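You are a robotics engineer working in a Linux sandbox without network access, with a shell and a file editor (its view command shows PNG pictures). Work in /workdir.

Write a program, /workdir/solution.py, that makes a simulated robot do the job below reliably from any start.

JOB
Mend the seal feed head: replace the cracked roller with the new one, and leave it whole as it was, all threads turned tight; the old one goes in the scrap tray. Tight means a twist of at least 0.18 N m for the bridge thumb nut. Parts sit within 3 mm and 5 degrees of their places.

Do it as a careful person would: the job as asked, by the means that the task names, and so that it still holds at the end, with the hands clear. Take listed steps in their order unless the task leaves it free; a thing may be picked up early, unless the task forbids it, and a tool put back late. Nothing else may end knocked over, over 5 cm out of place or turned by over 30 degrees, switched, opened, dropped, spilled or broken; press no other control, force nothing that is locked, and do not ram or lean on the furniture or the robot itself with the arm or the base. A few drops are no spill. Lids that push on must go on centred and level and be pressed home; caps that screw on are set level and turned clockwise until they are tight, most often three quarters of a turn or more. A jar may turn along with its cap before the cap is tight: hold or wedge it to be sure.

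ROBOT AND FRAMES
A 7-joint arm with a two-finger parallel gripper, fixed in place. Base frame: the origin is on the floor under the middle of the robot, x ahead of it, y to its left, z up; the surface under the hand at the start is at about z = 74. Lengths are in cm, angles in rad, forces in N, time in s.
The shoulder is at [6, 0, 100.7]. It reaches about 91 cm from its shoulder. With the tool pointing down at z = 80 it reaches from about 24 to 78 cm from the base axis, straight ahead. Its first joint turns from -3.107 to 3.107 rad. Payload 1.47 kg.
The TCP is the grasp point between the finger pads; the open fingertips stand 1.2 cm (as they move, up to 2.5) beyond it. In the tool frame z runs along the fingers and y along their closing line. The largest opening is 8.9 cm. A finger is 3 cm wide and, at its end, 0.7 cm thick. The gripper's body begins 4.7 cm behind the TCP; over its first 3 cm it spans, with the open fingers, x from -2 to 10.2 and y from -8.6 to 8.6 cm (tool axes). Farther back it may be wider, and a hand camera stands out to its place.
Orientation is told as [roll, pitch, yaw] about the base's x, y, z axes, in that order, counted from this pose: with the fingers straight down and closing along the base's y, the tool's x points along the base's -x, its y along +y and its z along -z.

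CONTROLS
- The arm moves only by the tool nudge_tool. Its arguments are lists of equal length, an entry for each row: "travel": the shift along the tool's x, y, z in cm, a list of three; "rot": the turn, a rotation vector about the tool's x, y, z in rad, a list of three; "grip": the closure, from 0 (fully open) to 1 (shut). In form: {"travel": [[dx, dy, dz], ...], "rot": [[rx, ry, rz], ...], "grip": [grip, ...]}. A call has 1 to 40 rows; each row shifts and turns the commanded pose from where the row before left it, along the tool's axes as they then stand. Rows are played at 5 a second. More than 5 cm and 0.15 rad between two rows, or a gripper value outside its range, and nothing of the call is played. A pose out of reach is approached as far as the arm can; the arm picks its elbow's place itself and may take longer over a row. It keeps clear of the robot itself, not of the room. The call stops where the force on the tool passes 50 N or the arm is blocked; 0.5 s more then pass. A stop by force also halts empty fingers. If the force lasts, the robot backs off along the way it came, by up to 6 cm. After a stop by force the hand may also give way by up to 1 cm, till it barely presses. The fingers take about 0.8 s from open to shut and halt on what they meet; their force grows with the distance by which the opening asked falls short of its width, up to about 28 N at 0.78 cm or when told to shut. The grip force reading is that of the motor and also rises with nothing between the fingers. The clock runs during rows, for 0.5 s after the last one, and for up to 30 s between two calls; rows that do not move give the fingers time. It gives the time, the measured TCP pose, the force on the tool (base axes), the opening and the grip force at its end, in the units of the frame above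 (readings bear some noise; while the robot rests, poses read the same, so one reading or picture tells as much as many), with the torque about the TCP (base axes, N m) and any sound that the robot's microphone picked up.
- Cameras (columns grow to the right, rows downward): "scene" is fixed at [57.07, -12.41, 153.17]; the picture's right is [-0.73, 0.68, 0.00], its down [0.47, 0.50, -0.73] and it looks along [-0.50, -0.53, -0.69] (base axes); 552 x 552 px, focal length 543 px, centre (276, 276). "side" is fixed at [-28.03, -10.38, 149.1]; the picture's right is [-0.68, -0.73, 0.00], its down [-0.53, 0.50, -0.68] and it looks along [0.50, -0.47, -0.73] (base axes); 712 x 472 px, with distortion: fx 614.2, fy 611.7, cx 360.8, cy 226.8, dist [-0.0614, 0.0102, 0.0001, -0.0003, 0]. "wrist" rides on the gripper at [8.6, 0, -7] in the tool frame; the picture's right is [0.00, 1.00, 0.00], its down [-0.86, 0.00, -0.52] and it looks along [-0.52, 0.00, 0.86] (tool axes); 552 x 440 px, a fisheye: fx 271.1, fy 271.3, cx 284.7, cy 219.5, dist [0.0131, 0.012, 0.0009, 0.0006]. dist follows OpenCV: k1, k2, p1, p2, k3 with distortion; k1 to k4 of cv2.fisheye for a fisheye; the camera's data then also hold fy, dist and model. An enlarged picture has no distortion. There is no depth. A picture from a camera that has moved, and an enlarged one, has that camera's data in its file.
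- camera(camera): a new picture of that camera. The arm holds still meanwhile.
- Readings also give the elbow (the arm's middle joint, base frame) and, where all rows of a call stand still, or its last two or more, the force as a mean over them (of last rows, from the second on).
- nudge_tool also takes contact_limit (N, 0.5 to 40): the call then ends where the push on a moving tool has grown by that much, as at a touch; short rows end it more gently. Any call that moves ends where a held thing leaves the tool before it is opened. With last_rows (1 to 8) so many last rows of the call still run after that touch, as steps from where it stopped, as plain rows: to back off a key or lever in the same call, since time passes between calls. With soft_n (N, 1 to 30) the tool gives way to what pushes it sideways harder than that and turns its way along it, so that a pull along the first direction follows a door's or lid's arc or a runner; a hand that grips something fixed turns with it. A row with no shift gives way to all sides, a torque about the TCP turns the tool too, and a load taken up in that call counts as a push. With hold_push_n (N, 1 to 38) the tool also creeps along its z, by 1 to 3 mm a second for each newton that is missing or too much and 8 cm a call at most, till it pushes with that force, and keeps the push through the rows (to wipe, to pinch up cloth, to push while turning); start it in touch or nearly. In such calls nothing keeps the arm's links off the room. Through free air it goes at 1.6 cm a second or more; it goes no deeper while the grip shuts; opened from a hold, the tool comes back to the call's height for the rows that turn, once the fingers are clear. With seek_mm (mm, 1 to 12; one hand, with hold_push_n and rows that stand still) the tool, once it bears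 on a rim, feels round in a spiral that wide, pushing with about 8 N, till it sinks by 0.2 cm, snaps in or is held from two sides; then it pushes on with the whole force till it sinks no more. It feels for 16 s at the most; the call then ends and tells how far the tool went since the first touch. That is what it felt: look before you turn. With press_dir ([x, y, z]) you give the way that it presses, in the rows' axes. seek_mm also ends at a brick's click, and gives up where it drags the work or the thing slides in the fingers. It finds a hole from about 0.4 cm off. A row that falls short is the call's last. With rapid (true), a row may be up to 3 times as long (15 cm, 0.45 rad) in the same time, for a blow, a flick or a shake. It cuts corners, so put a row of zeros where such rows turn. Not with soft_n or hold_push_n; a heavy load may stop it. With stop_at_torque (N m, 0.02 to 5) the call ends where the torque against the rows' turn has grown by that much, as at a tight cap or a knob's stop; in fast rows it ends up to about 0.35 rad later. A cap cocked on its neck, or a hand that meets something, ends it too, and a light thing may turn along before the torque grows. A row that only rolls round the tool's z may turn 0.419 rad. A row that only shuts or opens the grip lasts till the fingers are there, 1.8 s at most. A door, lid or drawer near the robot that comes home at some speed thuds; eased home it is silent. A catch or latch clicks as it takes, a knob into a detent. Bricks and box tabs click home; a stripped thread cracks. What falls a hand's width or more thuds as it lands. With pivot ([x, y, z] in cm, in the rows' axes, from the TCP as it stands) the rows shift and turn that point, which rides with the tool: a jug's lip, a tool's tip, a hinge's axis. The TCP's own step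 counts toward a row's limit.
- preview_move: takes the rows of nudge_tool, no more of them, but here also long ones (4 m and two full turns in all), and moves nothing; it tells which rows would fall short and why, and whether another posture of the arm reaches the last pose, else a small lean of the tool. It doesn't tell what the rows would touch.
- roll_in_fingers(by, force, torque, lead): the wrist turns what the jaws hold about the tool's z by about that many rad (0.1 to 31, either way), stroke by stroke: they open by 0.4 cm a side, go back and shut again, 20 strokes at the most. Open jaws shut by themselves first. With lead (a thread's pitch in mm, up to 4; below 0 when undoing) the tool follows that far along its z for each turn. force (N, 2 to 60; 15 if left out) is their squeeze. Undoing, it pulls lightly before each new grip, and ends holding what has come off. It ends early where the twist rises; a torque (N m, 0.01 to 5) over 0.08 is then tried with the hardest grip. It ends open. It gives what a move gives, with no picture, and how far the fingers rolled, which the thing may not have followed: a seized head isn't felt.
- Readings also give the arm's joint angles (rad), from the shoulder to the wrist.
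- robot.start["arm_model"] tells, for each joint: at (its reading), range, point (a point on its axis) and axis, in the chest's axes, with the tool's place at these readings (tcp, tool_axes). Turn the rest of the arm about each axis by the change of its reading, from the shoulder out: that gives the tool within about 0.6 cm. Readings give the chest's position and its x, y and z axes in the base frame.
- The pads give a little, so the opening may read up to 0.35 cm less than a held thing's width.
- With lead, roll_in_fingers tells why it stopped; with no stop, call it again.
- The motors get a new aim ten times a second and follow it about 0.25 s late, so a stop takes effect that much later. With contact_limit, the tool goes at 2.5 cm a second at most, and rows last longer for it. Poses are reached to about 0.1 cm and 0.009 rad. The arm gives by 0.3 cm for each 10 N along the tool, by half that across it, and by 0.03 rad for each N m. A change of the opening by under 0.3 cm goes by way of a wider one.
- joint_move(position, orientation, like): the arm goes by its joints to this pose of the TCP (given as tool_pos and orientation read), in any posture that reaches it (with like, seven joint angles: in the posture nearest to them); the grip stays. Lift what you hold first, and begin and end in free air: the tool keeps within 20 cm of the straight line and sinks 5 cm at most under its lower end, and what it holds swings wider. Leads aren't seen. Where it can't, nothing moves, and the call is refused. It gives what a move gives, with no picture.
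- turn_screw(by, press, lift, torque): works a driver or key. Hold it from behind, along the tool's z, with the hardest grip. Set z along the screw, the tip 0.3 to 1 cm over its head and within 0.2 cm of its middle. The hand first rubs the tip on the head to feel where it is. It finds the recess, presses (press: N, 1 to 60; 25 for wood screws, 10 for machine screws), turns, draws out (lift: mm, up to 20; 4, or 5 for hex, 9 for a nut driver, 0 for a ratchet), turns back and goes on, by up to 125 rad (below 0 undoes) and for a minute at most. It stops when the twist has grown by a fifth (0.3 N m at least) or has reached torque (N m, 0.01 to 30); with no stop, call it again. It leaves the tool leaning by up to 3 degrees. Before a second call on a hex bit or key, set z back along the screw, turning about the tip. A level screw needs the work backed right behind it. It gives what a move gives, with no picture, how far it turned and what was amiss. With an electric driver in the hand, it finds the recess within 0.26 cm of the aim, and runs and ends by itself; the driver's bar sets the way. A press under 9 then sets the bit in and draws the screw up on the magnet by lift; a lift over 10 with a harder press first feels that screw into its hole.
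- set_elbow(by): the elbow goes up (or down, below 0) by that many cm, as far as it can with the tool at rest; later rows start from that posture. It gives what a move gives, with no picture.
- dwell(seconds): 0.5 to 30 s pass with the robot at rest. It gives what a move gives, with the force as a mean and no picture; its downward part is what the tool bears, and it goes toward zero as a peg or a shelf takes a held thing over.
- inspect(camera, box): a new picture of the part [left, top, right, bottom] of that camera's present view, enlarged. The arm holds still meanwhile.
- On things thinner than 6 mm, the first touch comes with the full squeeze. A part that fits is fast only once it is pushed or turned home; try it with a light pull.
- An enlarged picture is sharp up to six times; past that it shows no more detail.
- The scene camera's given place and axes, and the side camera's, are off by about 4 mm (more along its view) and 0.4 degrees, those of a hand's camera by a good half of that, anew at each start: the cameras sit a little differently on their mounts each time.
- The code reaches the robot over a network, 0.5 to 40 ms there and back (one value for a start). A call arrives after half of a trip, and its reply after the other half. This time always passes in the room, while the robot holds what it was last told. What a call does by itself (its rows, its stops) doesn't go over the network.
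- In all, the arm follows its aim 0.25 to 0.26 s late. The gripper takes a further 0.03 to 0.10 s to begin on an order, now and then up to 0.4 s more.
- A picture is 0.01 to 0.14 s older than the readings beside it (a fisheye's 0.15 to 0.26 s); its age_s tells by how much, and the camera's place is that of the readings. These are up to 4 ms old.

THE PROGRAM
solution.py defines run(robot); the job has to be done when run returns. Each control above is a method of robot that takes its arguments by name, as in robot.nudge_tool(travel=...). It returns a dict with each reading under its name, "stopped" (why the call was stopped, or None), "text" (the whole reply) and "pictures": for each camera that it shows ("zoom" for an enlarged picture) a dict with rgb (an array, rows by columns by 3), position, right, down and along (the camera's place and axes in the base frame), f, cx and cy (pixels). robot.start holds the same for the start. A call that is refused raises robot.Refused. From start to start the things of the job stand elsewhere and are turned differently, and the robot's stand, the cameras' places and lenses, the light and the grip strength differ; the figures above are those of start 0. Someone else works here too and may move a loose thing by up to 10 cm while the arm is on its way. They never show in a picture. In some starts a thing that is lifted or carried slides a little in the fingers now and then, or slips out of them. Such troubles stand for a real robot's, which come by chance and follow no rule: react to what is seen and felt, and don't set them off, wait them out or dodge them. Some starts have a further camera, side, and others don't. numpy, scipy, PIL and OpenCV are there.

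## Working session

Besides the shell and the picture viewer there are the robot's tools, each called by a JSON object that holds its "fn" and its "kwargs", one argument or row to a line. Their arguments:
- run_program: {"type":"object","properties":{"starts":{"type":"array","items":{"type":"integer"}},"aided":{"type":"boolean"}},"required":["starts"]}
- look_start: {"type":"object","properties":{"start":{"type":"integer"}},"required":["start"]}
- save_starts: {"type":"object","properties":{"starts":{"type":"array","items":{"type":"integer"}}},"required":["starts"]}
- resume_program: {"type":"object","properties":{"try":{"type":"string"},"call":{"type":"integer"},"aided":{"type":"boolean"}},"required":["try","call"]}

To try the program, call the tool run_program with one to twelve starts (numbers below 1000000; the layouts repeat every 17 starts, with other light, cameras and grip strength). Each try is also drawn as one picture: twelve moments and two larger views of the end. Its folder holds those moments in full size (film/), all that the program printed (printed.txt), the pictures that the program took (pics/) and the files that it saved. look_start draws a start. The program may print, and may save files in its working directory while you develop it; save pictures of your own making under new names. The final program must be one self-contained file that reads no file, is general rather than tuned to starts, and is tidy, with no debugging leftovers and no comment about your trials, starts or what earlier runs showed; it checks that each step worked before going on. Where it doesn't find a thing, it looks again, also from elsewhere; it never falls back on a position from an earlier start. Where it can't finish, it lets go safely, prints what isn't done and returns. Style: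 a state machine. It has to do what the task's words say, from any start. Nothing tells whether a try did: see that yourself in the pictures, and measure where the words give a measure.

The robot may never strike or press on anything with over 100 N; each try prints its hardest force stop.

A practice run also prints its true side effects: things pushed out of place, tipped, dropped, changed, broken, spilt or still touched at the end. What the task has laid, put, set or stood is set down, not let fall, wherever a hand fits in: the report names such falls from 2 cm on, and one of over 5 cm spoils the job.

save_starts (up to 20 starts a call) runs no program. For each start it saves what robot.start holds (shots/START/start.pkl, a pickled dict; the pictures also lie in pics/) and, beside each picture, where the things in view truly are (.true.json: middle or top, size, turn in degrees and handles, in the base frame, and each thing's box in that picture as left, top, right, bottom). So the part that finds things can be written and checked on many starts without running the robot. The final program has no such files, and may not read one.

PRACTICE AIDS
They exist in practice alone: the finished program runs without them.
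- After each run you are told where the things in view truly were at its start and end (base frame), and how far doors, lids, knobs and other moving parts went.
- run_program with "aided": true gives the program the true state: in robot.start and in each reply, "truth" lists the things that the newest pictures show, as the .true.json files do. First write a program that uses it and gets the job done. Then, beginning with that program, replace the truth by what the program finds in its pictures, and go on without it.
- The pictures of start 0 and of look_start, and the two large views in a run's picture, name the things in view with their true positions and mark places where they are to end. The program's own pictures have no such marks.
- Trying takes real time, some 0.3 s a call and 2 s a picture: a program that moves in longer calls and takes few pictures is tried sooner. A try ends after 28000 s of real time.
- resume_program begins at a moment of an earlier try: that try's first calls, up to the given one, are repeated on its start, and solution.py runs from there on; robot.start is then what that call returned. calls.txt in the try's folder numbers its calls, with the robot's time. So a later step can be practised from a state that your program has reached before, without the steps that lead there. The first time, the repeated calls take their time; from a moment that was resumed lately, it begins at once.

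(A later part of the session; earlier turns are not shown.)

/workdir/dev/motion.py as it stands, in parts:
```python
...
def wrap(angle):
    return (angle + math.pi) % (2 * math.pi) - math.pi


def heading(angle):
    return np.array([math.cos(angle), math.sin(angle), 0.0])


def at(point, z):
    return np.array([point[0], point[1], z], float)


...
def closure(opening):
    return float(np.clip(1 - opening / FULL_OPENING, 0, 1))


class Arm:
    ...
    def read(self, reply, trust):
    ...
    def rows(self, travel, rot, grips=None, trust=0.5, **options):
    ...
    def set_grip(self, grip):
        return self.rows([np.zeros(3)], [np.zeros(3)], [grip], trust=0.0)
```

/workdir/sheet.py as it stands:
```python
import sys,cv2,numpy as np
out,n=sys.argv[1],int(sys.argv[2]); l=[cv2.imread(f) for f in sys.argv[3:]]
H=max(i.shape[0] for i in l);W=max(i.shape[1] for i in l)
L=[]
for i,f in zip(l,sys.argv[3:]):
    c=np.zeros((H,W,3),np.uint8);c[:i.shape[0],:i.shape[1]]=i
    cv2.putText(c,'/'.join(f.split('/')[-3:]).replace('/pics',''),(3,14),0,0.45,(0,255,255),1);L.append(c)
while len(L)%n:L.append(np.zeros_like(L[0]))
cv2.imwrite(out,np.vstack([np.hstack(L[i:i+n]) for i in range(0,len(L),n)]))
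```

```bash
cd /workdir; ls runs/008_start0 | head -20; grep -n "roll_in" runs/008_start0/calls.txt | cut -c1-200; grep -n "roll_in" runs/008_start11/calls.txt | cut -c1-200; grep -E "^(roll|  on [6-9]|first|pull)" runs/008_start0/printed.txt | cut -c1-330; python3 -c "
import pickle
L=pickle.load(open('runs/008_start0/log.pkl','rb'))
for t in L[-1][4]: print(t)
"
```

```text
calls.txt
film
film.png
log.pkl
pics
printed.txt
solution.py
278:278 448.9 s roll_in_fingers
348:348 571.7 s roll_in_fingers
287:287 451.0 s roll_in_fingers
361:361 575.4 s roll_in_fingers
first 354.7 [27.77, -60.0, 85.77] [-0.002, -0.004, -0.293] [-0.9, -0.4, 2.4] [0.0, 0.02, -0.02] 2.56 27.1  
pull 356.3 [27.77, -60.0, 85.77] [-0.002, -0.004, -0.288] [-0.9, -0.9, 1.1] [0.0, -0.01, 0.01] 2.56 27.9 stopped in row 5: the force on the tool  
  on 6 422.8 [27.78, -60.01, 85.17] [0.002, -0.005, -0.577] [-0.2, -1.3, 0.4] [-0.01, -0.03, -0.03] 2.55 13.1  
  on 7 432.7 [27.71, -60.0, 85.07] [0.003, -0.003, -0.084] [-0.5, 1.0, -0.3] [-0.04, 0.0, -0.08] 2.48 11.8 stopped in row 11: the torque grew by the amount asked; the commanded pose is now the measured one 
roll 448.9 [27.78, -59.99, 85.05] [-0.003, 0.0, 2.99] [-0.2, 0.6, 0.2] [-0.02, 0.0, 0.0] 3.87 0.1 the twist at the wrist rose to the torque asked for {'fingers rolled': 0.035, 'strokes': 2}
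first 479.9 [12.2, -59.99, 85.65] [0.002, 0.002, -0.569] [0.4, 1.0, 3.5] [0.07, 0.07, 0.05] 2.57 28.2  
pull 481.8 [12.2, -60.0, 85.65] [0.002, 0.0, -0.569] [-0.2, -0.3, 0.2] [0.0, -0.03, 0.05] 2.57 27.9 stopped in row 5: the force on the tool  
  on 6 546.2 [12.23, -60.01, 85.17] [0.002, 0.0, -0.892] [0.7, -2.4, -2.3] [-0.04, 0.0, -0.02] 2.57 13.4  
  on 7 556.0 [12.18, -59.99, 85.07] [-0.005, -0.005, 0.203] [0.3, -0.1, 0.3] [-0.08, -0.02, -0.12] 2.48 12.7 stopped in row 10: the torque grew by the amount asked; the commanded pose is now the measured one 
roll 571.7 [12.17, -59.98, 85.08] [0.002, 0.002, 2.672] [0.2, 0.0, 0.4] [-0.02, 0.01, 0.0] 3.87 0.0 the twist at the wrist rose to the torque asked for {'fingers rolled': 0.017, 'strokes': 2}
{'name': 'new roller', 'centre': [22.5, -60.0, 78.7], 'size': [5.0, 5.0, 2.4], 'yaw': 34.0, 'tilt': 0, 'foot_top_z': [77.5, 79.9]}
{'name': 'knurled feed roller', 'centre': [17.5, -60.0, 79.3], 'size': [3.6, 3.4, 3.6], 'yaw': -180.0, 'tilt': 0, 'foot_top_z': [77.5, 81.1]}
{'name': 'guide flange', 'centre': [22.5, -60.0, 80.5], 'size': [5.6, 5.3, 1.2], 'yaw': 177.0, 'tilt': 0, 'foot_top_z': [79.9, 81.1]}
{'name': 'axle bridge', 'centre': [20.0, -60.0, 81.8], 'size': [18.0, 2.4, 1.0], 'yaw': 180.0, 'tilt': 0, 'foot_top_z': [81.3, 82.3]}
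{'name': 'bridge thumb nut', 'centre': [27.8, -60.0, 83.1], 'size': [2.6, 2.5, 1.6], 'yaw': -150.0, 'tilt': 0, 'foot_top_z': [82.3, 83.9]}
{'name': 'bridge thumb nut', 'centre': [12.2, -60.0, 83.1], 'size': [2.6, 2.5, 1.6], 'yaw': -141.0, 'tilt': 0, 'foot_top_z': [82.3, 83.9]}
{'name': 'cracked roller', 'centre': [-0.4, -55.1, 75.6], 'size': [5.0, 5.0, 2.4], 'yaw': 46.0, 'tilt': 0, 'foot_top_z': [74.4, 76.8]}
{'name': 'scrap', 'top': [-0.3, -55.0, 74.4], 'size': [13.4, 10.4], 'yaw': 139.0}
{'name': 'scrap tray', 'centre': [-0.3, -55.0, 75.5], 'size': [14.0, 11.0, 3.0], 'yaw': 139.0, 'tilt': 0, 'foot_top_z': [74.0, 77.0]}
{'name': 'leaflet', 'centre': [26.5, -87.8, 87.3], 'size': [42.0, 19.3, 26.5], 'yaw': -180.0, 'tilt': 0, 'foot_top_z': [74.0, 100.5]}
```

```bash
cd /workdir; cat > dev/t_torque.py <<'EOF'
def run(robot):
    a=Arm(robot)
    def yaw():
        r=robot.camera(camera='wrist'); n=min([t for t in r['truth'] if 'nut' in t['name']],key=lambda t:np.linalg.norm(np.array(t['centre'])-a.pos)); return n['yaw']
    def tq(n=5):
        return np.mean([a.read(robot.dwell(seconds=0.5),0)['ft_torque'][2] for _ in range(n)])
    y0=yaw(); print(y0, [round(robot.dwell(seconds=2)['ft_torque'][2],2) for _ in range(4)])
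    a.set_grip(1); h0=a.reply['orientation'][2]; out=[]
    for k in range(16):
        r=a.rows([np.zeros(3)],[[0,0,0.035]],trust=0); t=r['ft_torque'][2]
        out.append('%.2f/%.2f/%.2f/%.2f%s'%(wrap(r['orientation'][2]-h0),math.radians(yaw()-y0),t,tq(),r.get('heard','')))
    print(' '.join(out)); a.set_grip(closure(4.0)); a.read(robot.dwell(seconds=1),1); a.set_grip(1); out=[]; h0=a.reply['orientation'][2]; y0=yaw()
    for k in range(10):
        r=a.rows([np.zeros(3)],[[0,0,-0.025]],trust=0); t=r['ft_torque'][2]
        out.append('%.2f/%.2f/%.2f/%.2f%s'%(wrap(r['orientation'][2]-h0),math.radians(yaw()-y0),t,tq(),r.get('heard','')))
    print(' '.join(out)); a.set_grip(closure(4.0))
EOF
cat dev/motion.py dev/t_torque.py > solution.py; sed -n 274,279p runs/008_start0/calls.txt
```

```text
274 429.9 s nudge_tool
275 432.7 s nudge_tool
276 435.6 s nudge_tool
277 436.6 s nudge_tool
278 448.9 s roll_in_fingers
279 449.8 s nudge_tool
```

{"fn": "resume_program", "kwargs": {
  "try": "008_start0",
  "call": 277,
  "aided": true
}}

```text
start 0: the program ran to its end; ended at 607 s after 193 calls; force stops 0; side effects: none; picture: runs/009_start0/film.png
truly, at the start (base frame, cm): new roller middle [5.7, -69.4, 75.2], turned 152.0 degrees; knurled feed roller middle [17.5, -60.0, 79.3], turned -180.0 degrees; guide flange middle [22.5, -60.0, 80.5], turned 180.0 degrees; axle bridge middle [20.0, -60.0, 81.8], turned -180.0 degrees; bridge thumb nut middle [27.8, -60.0, 83.1], turned -180.0 degrees; bridge thumb nut middle [12.2, -60.0, 83.1], turned -180.0 degrees; cracked roller middle [22.5, -60.0, 78.7], turned 180.0 degrees; scrap top [-0.3, -55.0, 74.4], turned 139.0 degrees; scrap tray middle [-0.3, -55.0, 75.5], turned 139.0 degrees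; leaflet middle [26.5, -87.8, 87.3], turned -180.0 degrees
truly, at the end (base frame, cm): new roller middle [22.6, -60.0, 78.7], turned 34.0 degrees; knurled feed roller middle [17.5, -60.0, 79.3], turned -180.0 degrees; guide flange middle [22.5, -60.0, 80.5], turned 175.0 degrees; axle bridge middle [20.0, -60.0, 81.8], turned 180.0 degrees; bridge thumb nut middle [27.8, -60.0, 83.1], turned -155.0 degrees; bridge thumb nut middle [36.0, -60.0, 74.8], turned -112.0 degrees; cracked roller middle [-0.4, -55.1, 75.6], turned 45.0 degrees; scrap top [-0.3, -55.0, 74.4], turned 139.0 degrees; leaflet middle [26.5, -87.8, 87.3], turned -180.0 degrees; scrap tray middle [-0.3, -55.0, 75.5], turned 139.0 degrees
-144.0 [-0.02, 0.02, 0.02, -0.03]
-0.03/-0.02/0.17/0.02 -0.07/-0.03/0.13/0.00 -0.10/-0.05/0.14/-0.02 -0.13/-0.05/0.19/0.01 -0.17/-0.09/0.19/0.02 -0.20/-0.10/0.12/0.00 -0.24/-0.12/0.21/-0.00 -0.27/-0.16/0.21/0.05 -0.30/-0.17/0.22/0.06 -0.34/-0.19/0.32/0.05 -0.38/-0.23/0.19/0.09 -0.41/-0.24/0.27/0.14 -0.45/-0.28/0.35/0.10 -0.48/-0.31/0.25/0.11 -0.52/-0.33/0.46/0.14 -0.55/-0.37/0.31/0.16
0.01/0.00/-0.20/-0.05 0.04/0.02/-0.26/-0.04 0.06/0.02/-0.30/-0.03 0.08/0.03/-0.24/-0.05 0.11/0.07/-0.34/-0.05 0.14/0.09/-0.30/-0.06 0.16/0.10/-0.24/-0.05 0.19/0.14/-0.23/-0.04 0.21/0.16/-0.22/-0.05 0.24/0.19/-0.18/-0.02
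```

```bash
cd /workdir; cat > dev/t_torque.py <<'EOF'
def run(robot):
    a=Arm(robot)
    def yaw():
        r=robot.camera(camera='wrist'); n=min([t for t in r['truth'] if 'nut' in t['name']],key=lambda t:np.linalg.norm(np.array(t['centre'])-a.pos)); return n['yaw']
    y0=yaw()
    a.set_grip(1); h0=a.reply['orientation'][2]; out=[]
    for k in range(14):
        T=[]
        for j in range(3):
            r=a.rows([np.zeros(3)],[[0,0,0.06]],trust=0); T.append('%.2f'%r['ft_torque'][2]+str(r.get('heard','')))
        out.append('%.2f/%.2f:%s'%(wrap(r['orientation'][2]-h0),wrap(math.radians(yaw()-y0)),','.join(T)))
    print(' '.join(out)); a.set_grip(closure(4.0))
EOF
cat dev/motion.py dev/t_torque.py > solution.py
```

```text
(no output)
```

{"fn": "resume_program", "kwargs": {
  "try": "008_start0",
  "call": 277,
  "aided": true
}}

```text
start 0: the program ran to its end; ended at 470 s after 59 calls; force stops 0; side effects: none; picture: runs/010_start0/film.png
truly, at the start (base frame, cm): new roller middle [5.7, -69.4, 75.2], turned 152.0 degrees; knurled feed roller middle [17.5, -60.0, 79.3], turned -180.0 degrees; guide flange middle [22.5, -60.0, 80.5], turned 180.0 degrees; axle bridge middle [20.0, -60.0, 81.8], turned -180.0 degrees; bridge thumb nut middle [27.8, -60.0, 83.1], turned -180.0 degrees; bridge thumb nut middle [12.2, -60.0, 83.1], turned -180.0 degrees; cracked roller middle [22.5, -60.0, 78.7], turned 180.0 degrees; scrap top [-0.3, -55.0, 74.4], turned 139.0 degrees; scrap tray middle [-0.3, -55.0, 75.5], turned 139.0 degrees; leaflet middle [26.5, -87.8, 87.3], turned -180.0 degrees
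truly, at the end (base frame, cm): new roller middle [22.6, -60.0, 78.7], turned 34.0 degrees; knurled feed roller middle [17.5, -60.0, 79.3], turned -180.0 degrees; guide flange middle [22.5, -60.0, 80.5], turned 175.0 degrees; axle bridge middle [20.0, -60.0, 81.8], turned 180.0 degrees; bridge thumb nut middle [27.8, -60.0, 83.1], turned -176.0 degrees; bridge thumb nut middle [36.0, -60.0, 74.8], turned -112.0 degrees; cracked roller middle [-0.4, -55.1, 75.6], turned 45.0 degrees; scrap top [-0.3, -55.0, 74.4], turned 139.0 degrees; leaflet middle [26.5, -87.8, 87.3], turned -180.0 degrees; scrap tray middle [-0.3, -55.0, 75.5], turned 139.0 degrees
-0.17/-0.09:0.20,0.06,0.14 -0.35/-0.23:0.21,0.26,0.26 -0.53/-0.37:0.33,0.35,0.41 -0.70/-0.49:0.44,0.47,0.52 -0.89/-0.51:0.37,0.32,0.34 -1.08/-0.51:0.20,0.28,0.20 -1.25/-0.51:0.15,0.07,0.25 -1.43/-0.52:0.41,0.37,0.37 -1.61/-0.52:0.37,0.37,0.24 -1.80/-0.52:0.21,0.20,0.17 -1.97/-0.54:0.13,0.20,0.41 -2.15/-0.54:0.45,0.31,0.32 -2.33/-0.56:0.25,0.27,0.22 -2.52/-0.56:0.19,0.13,0.06
```

```bash
cd /workdir; cat lsheet.py; cat base.py | head -40; python3 lsheet.py /tmp/a.png 4 450 runs/008_start0:high,over,over2,scene1,cal0,cal1,cal2,cal3,studs,flange_on,old_on,tray
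```

```text
import sys,pickle,cv2,numpy as np
out,n,size=sys.argv[1],int(sys.argv[2]),int(sys.argv[3]); L=[]
for spec in sys.argv[4:]:
    d,tags=spec.split(':'); log=pickle.load(open(f'runs/{d}/log.pkl','rb'))
    for t in tags.split(','):
        for e in log:
            if e[0]==t:
                im=np.ascontiguousarray(e[1]['rgb'][:,:,::-1]); s=size/max(im.shape[:2]); im=cv2.resize(im,None,fx=s,fy=s,interpolation=cv2.INTER_AREA)
                c=np.zeros((size,size,3),np.uint8); c[:im.shape[0],:im.shape[1]]=im[:size,:size]; cv2.putText(c,d[4:]+' '+t,(3,14),0,0.5,(0,255,255),1); L.append(c); break
while len(L)%n:L.append(np.zeros_like(L[0]))
cv2.imwrite(out,np.vstack([np.hstack(L[i:i+n]) for i in range(0,len(L),n)]))
import numpy as np, cv2, math
from scipy.spatial.transform import Rotation as Rot
R0=np.diag([-1.,1,-1])
def rmat(o): return Rot.from_euler('xyz',o).as_matrix()@R0
def yawR(y): return rmat([0,0,y])
def show(t,r): print(t,r['time_s'],r['tool_pos'],r['orientation'],r['force'],r['ft_torque'],r['opening'],r['grip_force'],(r['stopped'] or '')[:int(40 if 'changed by' in (r['stopped'] or '') else 300)],{k:v for k,v in r.items() if k not in KNOWN and 'stopped in' not in k} or '')
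KNOWN=['stopped', 'text', 'time_s', 'tool_pos', 'orientation', 'force', 'ft_torque', 'opening', 'grip_force', 'joint angles', 'elbow', "joints allow a turn about the tool's z of", 'chest position', 'chest axes', 'truth', 'pictures','mean force']
def tru(robot,*names): print([(t['name'],t['centre'],t['yaw'],t['tilt']) for t in robot.camera(camera='scene')['truth'] if any(n in t['name'] for n in names) and 'centre' in t])
def wrap(a): return (a+math.pi)%(2*math.pi)-math.pi
def az(p): return math.atan2(p[1],p[0]-6)
class Arm:
    def __init__(s,robot):
        s.r=robot; s.take(robot.start,True); s.grip=1-robot.start['opening']/8.89 if robot.start['opening']<8.8 else 0.
        if robot.start['grip_force']>5: s.grip=1.
    def take(s,rep,sync=False):
        s.last=rep; s.p=np.array(rep['tool_pos'],float); s.R=rmat(rep['orientation'])
        if sync or rep['stopped']: s.cp=s.p.copy(); s.cR=s.R.copy()
        return rep
    def rows(s,p,R,step=4.5,rstep=0.14,n=None):
        p=np.array(p,float)
        e0=Rot.from_matrix(s.cR@R0).as_euler('xyz'); e1=Rot.from_matrix(R@R0).as_euler('xyz')
        d=e1-e0; d[2]=wrap(d[2])
        q7=s.last['joint angles'][6]+wrap(az(p)-az(s.cp))-d[2]
        if abs(q7)>3.2 and abs(d[2])>0.05: d[2]+=2*math.pi*np.sign(q7)
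        n=n or max(1,math.ceil(np.linalg.norm(p-s.cp)/step),math.ceil(np.linalg.norm(d)/rstep))
        tr=[];ro=[];Rc=s.cR.copy()
        for i in range(n):
            Rn=rmat(e0+d*(i+1)/n)
            tr.append(list(map(float,Rc.T@(p-s.cp)/n))); ro.append(list(map(float,Rot.from_matrix(Rc.T@Rn).as_rotvec()))); Rc=Rn
        return tr,ro
    def go(s,p,R=None,grip=None,step=4.5,n=None,rest=1,**k):
        if R is None: R=s.cR
        if grip is not None: s.grip=grip
        tr,ro=s.rows(p,R,step,n=n)
        tr+=[[0,0,0]]*rest; ro+=[[0,0,0]]*rest
        s.cp=np.array(p,float); s.cR=R
        for i in range(0,len(tr),40):
            rep=s.take(s.r.nudge_tool(travel=tr[i:i+40],rot=ro[i:i+40],grip=[s.grip]*len(tr[i:i+40]),**k))
            if rep['stopped']: break
        if not rep['stopped'] and np.linalg.norm(s.p-s.cp)>1: raise RuntimeError('off '+rep['text'])Traceback (most recent call last):
  File "/workdir/lsheet.py", line 4, in <module>
    d,tags=spec.split(':'); log=pickle.load(open(f'runs/{d}/log.pkl','rb'))
                                            ~~~~^^^^^^^^^^^^^^^^^^^^^^^^^^
FileNotFoundError: [Errno 2] No such file or directory: 'runs/runs/008_start0/log.pkl'
```

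View /tmp/a.png

```text
The path /tmp/a.png does not exist. Please provide a valid path.
```

```bash
cd /workdir; python3 lsheet.py /tmp/a.png 4 450 008_start0:high,over,over2,scene1,cal0,cal1,cal2,cal3,studs,flange_on,old_on,tray
```

```text
(no output)
```

View /tmp/a.png

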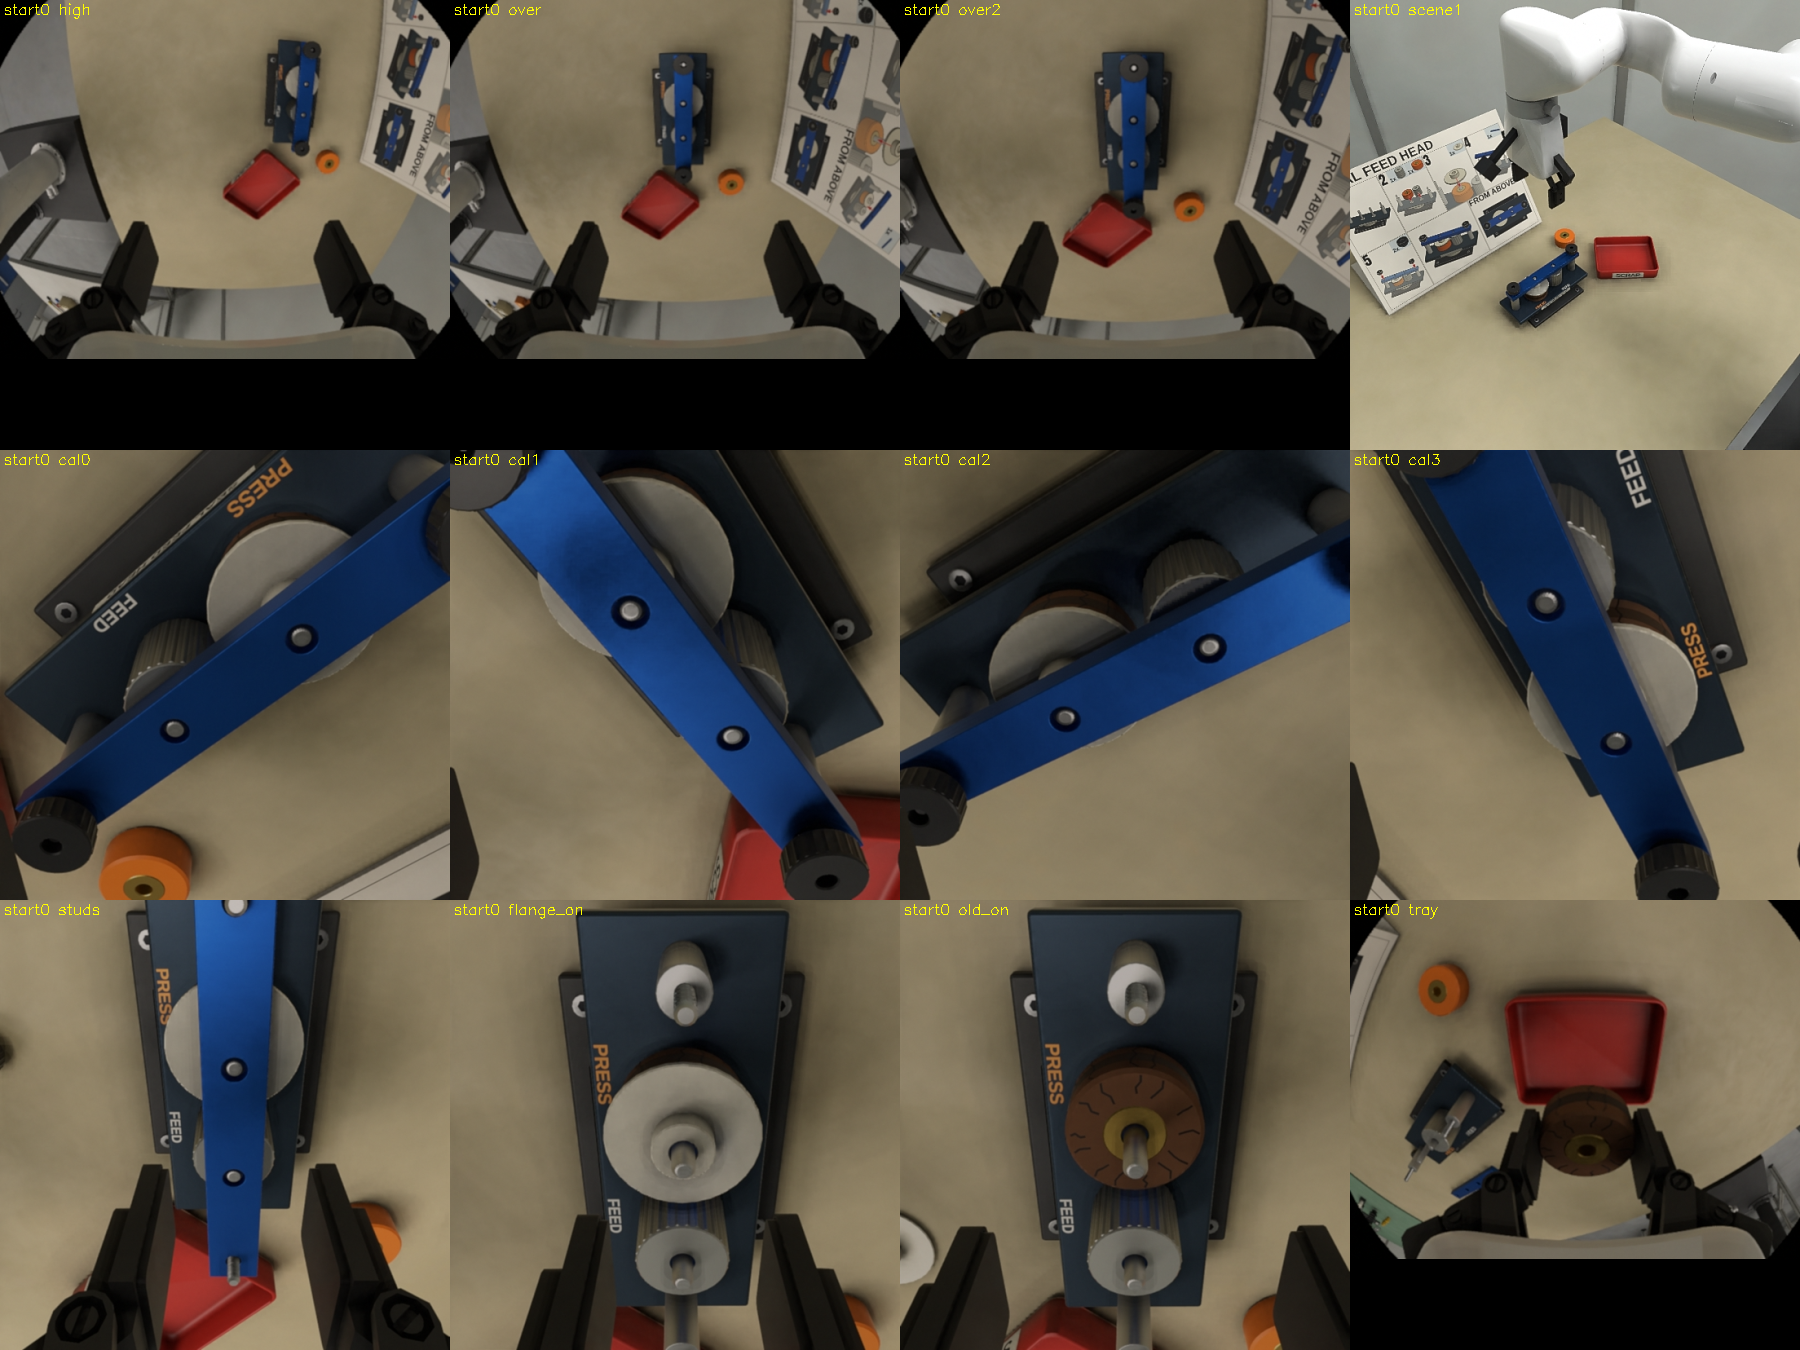

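```bash
cd /workdir; python3 lsheet.py /tmp/a.png 5 360 008_start2:new_wide,new_near,new_lifted,new_above,new_done,flange_wide,flange_near,flange_lifted,flange_close,flange_done,bridge_wide,bridge_near,bridge_lifted,bridge_close,bridge_done,nut0_wide,nut0_near,nut0_lifted,nut0_close,nut_done
```

```text
(no output)
```

View /tmp/a.png

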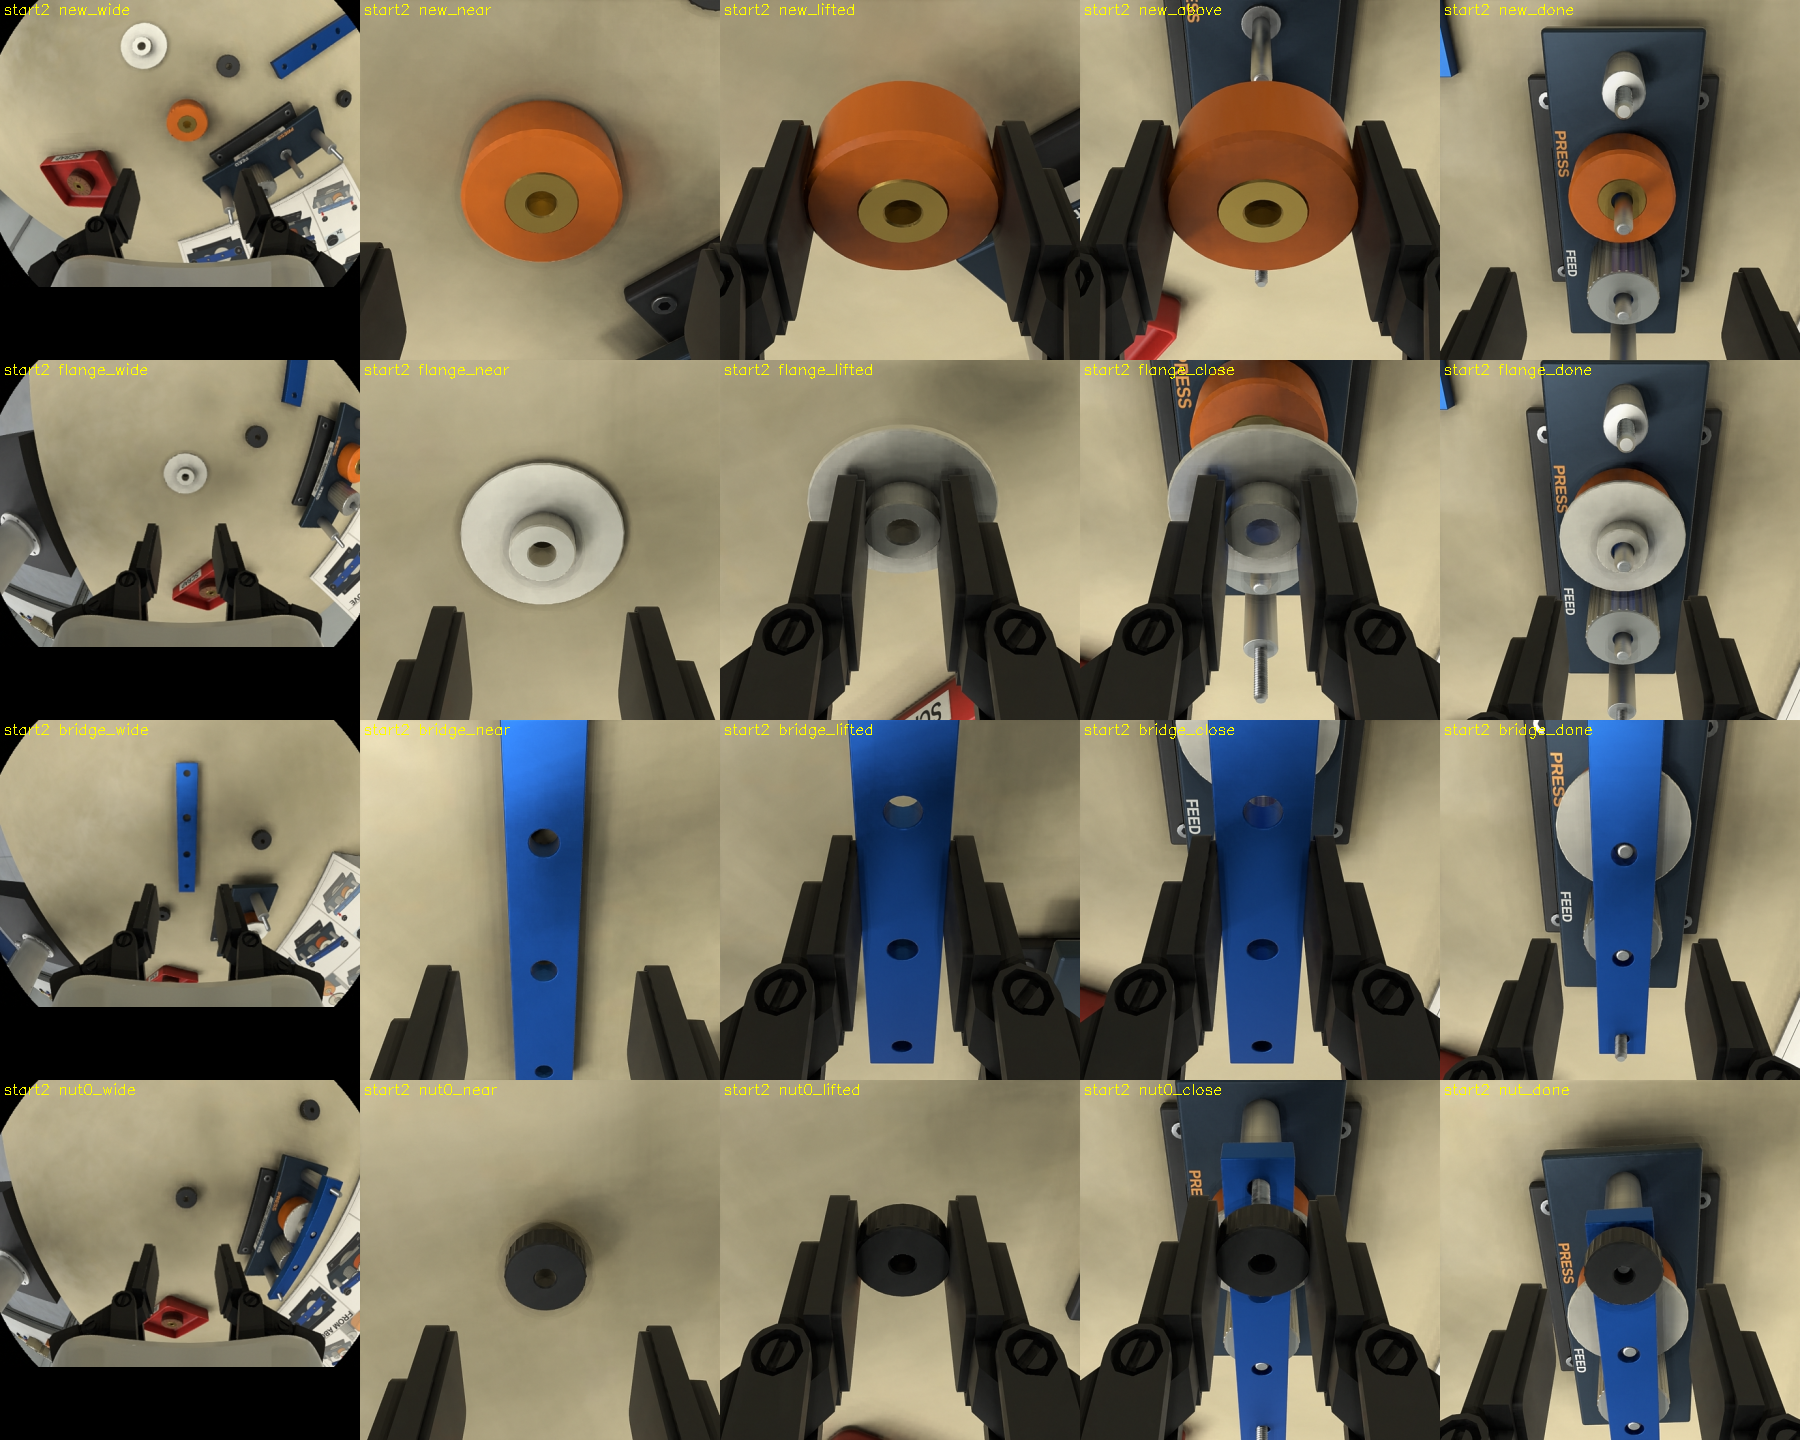

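```bash
cd /workdir; python3 lsheet.py /tmp/a.png 5 380 $(for s in 0 1 2 3 6 8 10 11 12 13 15 16; do echo 008_start$s:over; done) 007_start5:over 007_start7:over 007_start12:over; python3 sheet.py /tmp/b.png 6 $(for s in $(seq 0 16); do ls shots/$s/pics/*scene.png; done); python3 -c "
import cv2; im=cv2.imread('/tmp/b.png'); print(im.shape); s=1900/im.shape[1]; cv2.imwrite('/tmp/b.png',cv2.resize(im,None,fx=s,fy=s,interpolation=cv2.INTER_AREA))"
```

```text
(1656, 3312, 3)
```

View /tmp/a.png

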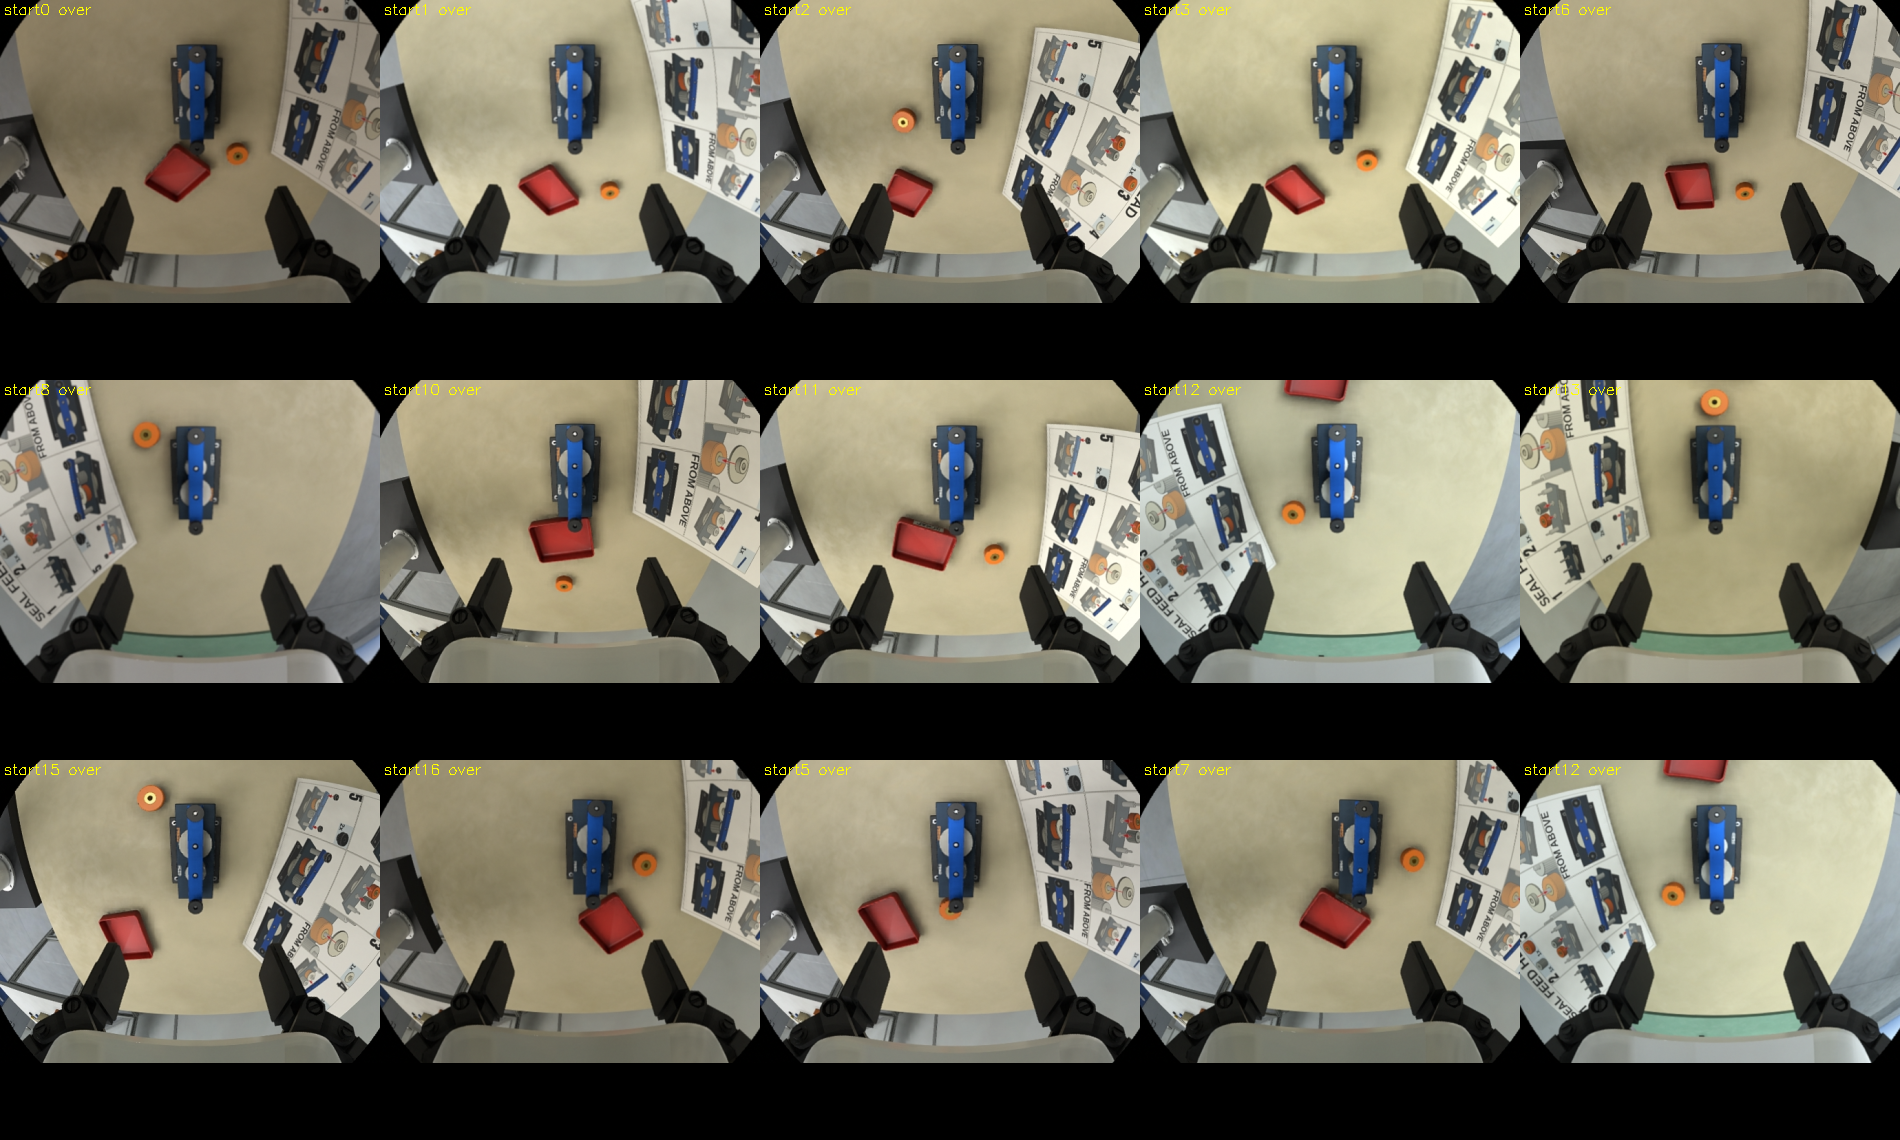

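View /tmp/b.png

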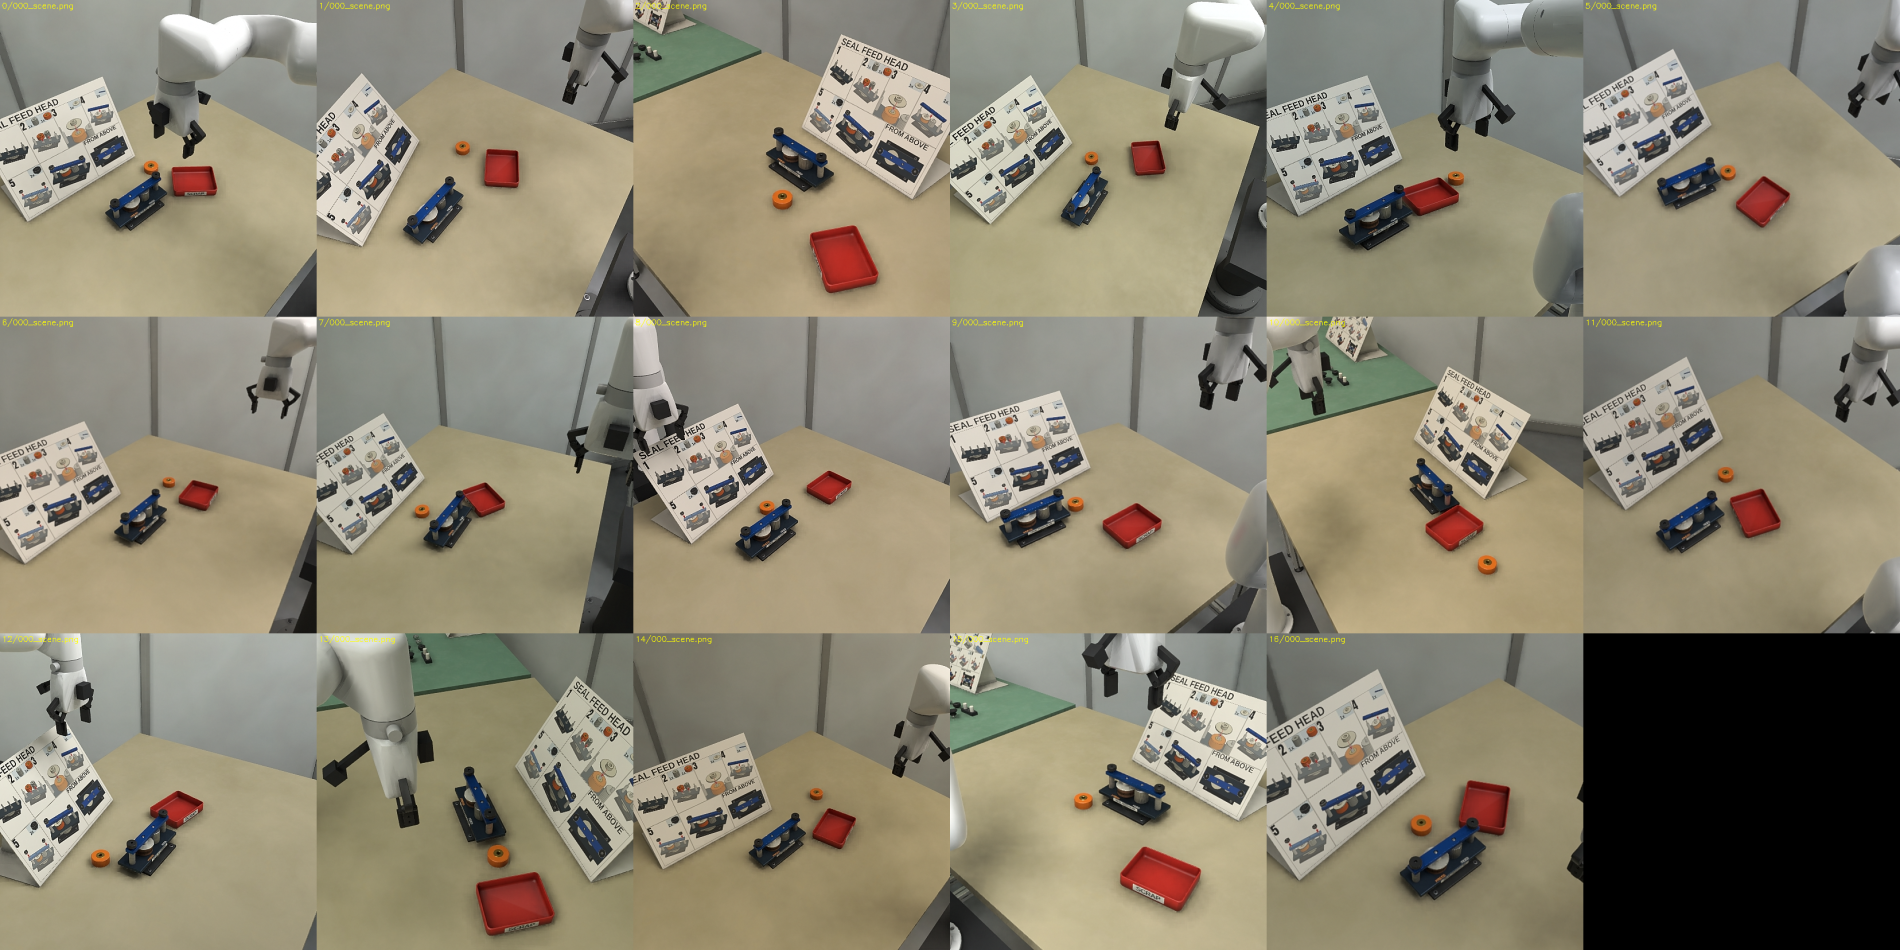

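```bash
cd /workdir; cat > dev/view.py <<'EOF'


class View:
    """A picture with its camera; `trim` is the camera's offset on its mount (shift, turn)."""

    def __init__(self, picture, trim=np.zeros(6)):
        self.picture = picture
        frame = np.column_stack([picture[name] for name in ("right", "down", "along")])
        self.origin = np.array(picture["position"], float) + frame @ trim[:3]
        self.frame = frame @ Rotation.from_rotvec(trim[3:]).as_matrix()
        self.focal = np.array([picture["f"], picture.get("fy") or picture["f"]], float)
        self.centre = np.array([picture["cx"], picture["cy"]], float) - 0.5
        self.fisheye = picture.get("model") == "fisheye"
        dist = picture.get("dist")
        self.dist = np.zeros(5) if dist is None else np.array(dist, float)
        self.blurred = {}

    def pixels(self, points):
        local = (np.asarray(points, float) - self.origin) @ self.frame
        flat, depth, k = local[..., :2], local[..., 2:], self.dist
        if self.fisheye:
            radius = np.linalg.norm(flat, axis=-1, keepdims=True) + 1e-9
            angle = np.arctan2(radius, depth)
            flat = flat / radius * angle * np.polyval([k[3], k[2], k[1], k[0], 1], angle ** 2)
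        else:
            flat = flat / np.maximum(depth, 1e-3)
            if k.any():
                square = np.minimum((flat ** 2).sum(-1, keepdims=True), 1.5)
                flat = flat * np.polyval([k[4], k[1], k[0], 1], square)
        return self.centre + self.focal * flat

    def rays(self, pixels):
        flat, k = (np.asarray(pixels, float) - self.centre) / self.focal, self.dist
        seen = np.linalg.norm(flat, axis=-1, keepdims=True) + 1e-9
        terms = [k[3], k[2], k[1], k[0], 1] if self.fisheye else [k[4], k[1], k[0], 1]
        true = seen
        for _ in range(6):
            true = seen / np.polyval(terms, true ** 2)
        angle = true if self.fisheye else np.arctan(true)
        return np.concatenate([flat / seen * np.sin(angle), np.cos(angle)], -1) @ self.frame.T

    def on_level(self, pixels, z):
        rays = self.rays(pixels)
        return self.origin + rays * (z - self.origin[2]) / np.minimum(rays[..., 2:], -1e-3)

    def sample(self, image, points, outside=0.0):
        pixels = np.clip(self.pixels(points), -9, 4000).astype(np.float32)
        flat = pixels.reshape(-1, 2)
        padded = np.resize(flat, (-(-len(flat) // 1000), 1000, 2))
        values = cv2.remap(image, padded, None, cv2.INTER_LINEAR, borderValue=(outside,) * 3)
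        return values.reshape((-1,) + image.shape[2:])[:len(flat)].reshape(pixels.shape[:-1] + image.shape[2:])

    def tones(self, blur):
        blur = round(max(blur, 0.7), 1)
        if blur not in self.blurred:
            image = np.log(self.picture["rgb"].astype(np.float32) + 25)
            self.blurred[blur] = cv2.GaussianBlur(image, (0, 0), blur)
        return self.blurred[blur]

    def scale(self, point):
        """Pixels per cm near a point."""
        return self.focal[0] / np.linalg.norm(point - self.origin)

    def contrast(self, points, normals, width):
        """Strength, from 0 to 1, of the picture's edges across the given model edge points."""
        image = self.tones(0.7 * width * self.scale(points.reshape(-1, 3).mean(0)))
        step = (self.sample(image, points + width * normals, np.nan)
                - self.sample(image, points - width * normals, np.nan))
        size = np.nan_to_num(np.linalg.norm(step, axis=-1))
        return size / (size + 0.25)


def ring(radius, z, count=48, x=0.0):
    """Points and outward normals of a level circle."""
    angles = np.arange(count) * 2 * math.pi / count
    normals = np.stack([np.cos(angles), np.sin(angles), np.zeros(count)], 1)
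    return np.stack([radius * normals + [x, 0, z], normals])
EOF
cat > dev/h.py <<'EOF'
import pickle,glob,sys,math,numpy as np,cv2,time
np.set_printoptions(precision=3,suppress=True,linewidth=200)
def load(*names):
    g={}
    exec('\n'.join(open('/workdir/dev/%s.py'%n).read() for n in names),g); return g
RUNS=['008_start%d'%s for s in (0,1,2,3,6,8,10,11,12,13,15,16)]+['007_start%d'%s for s in (5,7,12)]
def log(r):
    L=pickle.load(open('/workdir/runs/%s/log.pkl'%r,'rb')); return {e[0]:e for e in L}
def tr(e,name,near=None):
    c=[t for t in e[4] if name in t['name'] and 'centre' in t]
    if not c: return None
    return c[0] if near is None else min(c,key=lambda t:np.linalg.norm(np.array(t['centre'])-near))
def head(L):
    e=L['over']; o=np.array(tr(e,'axle bridge')['centre'],float); c=np.array(tr(e,'flange')['centre'])-o
    return o,math.atan2(c[1],c[0])
def sheet(ims,n,size,out='/tmp/a.png'):
    L=[]
    for t,im in ims:
        im=np.ascontiguousarray(im[:,:,::-1]) if im.ndim==3 else cv2.cvtColor(im.astype(np.uint8),cv2.COLOR_GRAY2BGR)
        s=size/max(im.shape[:2]); im=cv2.resize(im,None,fx=s,fy=s,interpolation=cv2.INTER_AREA)
        c=np.zeros((size,size,3),np.uint8); c[:im.shape[0],:im.shape[1]]=im[:size,:size]; cv2.putText(c,str(t),(3,14),0,0.5,(0,255,255),1); L.append(c)
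    while len(L)%n:L.append(np.zeros_like(L[0]))
    cv2.imwrite(out,np.vstack([np.hstack(L[i:i+n]) for i in range(0,len(L),n)]))
def dots(im,px,col=(0,255,0),r=1):
    for p in np.asarray(px).reshape(-1,2):
        if np.abs(p).max()<3000: cv2.circle(im,(int(round(p[0])),int(round(p[1]))),r,col,-1)
    return im
EOF
cat > /tmp/t.py <<'EOF'
import sys; sys.path.insert(0,'/workdir/dev')
from h import *
globals().update(load('motion','view'))
L=log(RUNS[0]); p=L['cal0'][1]; print({k:v for k,v in p.items() if k!='rgb'}); print({k:v for k,v in L['over'][1].items() if k!='rgb'})
s=pickle.load(open('/workdir/shots/0/start.pkl','rb')); print({k:v for k,v in s['pictures']['side'].items() if k!='rgb'})
ims=[]
for r in RUNS[:6]:
    L=log(r); o,y=head(L)
    for k in range(4):
        v=View(L['cal%d'%k][1]); g=np.mgrid[-1.6:1.6:0.02,-4:4:0.02]
        P=at(o,82.3)+g[1][...,None]*heading(y)+g[0][...,None]*heading(y-math.pi/2)
        ims.append(v.sample(v.picture['rgb'],P))
cv2.imwrite('/tmp/a.png',np.vstack([np.hstack(ims[i:i+4]) for i in range(0,len(ims),4)])[:,:,::-1])
EOF
python3 /tmp/t.py
```

```text
{'position': array([ 25.47, -53.46,  97.09]), 'right': array([ 0.761, -0.649, -0.003]), 'down': array([-0.555, -0.654,  0.514]), 'along': array([-0.335, -0.39 , -0.858]), 'f': 678.9, 'cx': 278.0, 'cy': 292.4, 'age_s': 0.191}
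{'position': array([ 28.59, -60.07, 111.94]), 'right': array([-0.003, -1.   , -0.003]), 'down': array([-0.856,  0.001,  0.517]), 'along': array([-0.517,  0.004, -0.856]), 'f': 271.1, 'cx': 284.7, 'cy': 219.5, 'fy': 271.3, 'dist': array([0.013, 0.012, 0.001, 0.001]), 'model': 'fisheye', 'age_s': 0.178}
{'position': array([-28.03, -10.38, 149.1 ]), 'right': array([-0.684, -0.73 ,  0.   ]), 'down': array([-0.533,  0.5  , -0.683]), 'along': array([ 0.498, -0.467, -0.731]), 'f': 614.2, 'cx': 360.8, 'cy': 226.8, 'fy': 611.7, 'dist': array([-0.061,  0.01 ,  0.   , -0.   ,  0.   ]), 'model': 'radial', 'age_s': 0.077}
```

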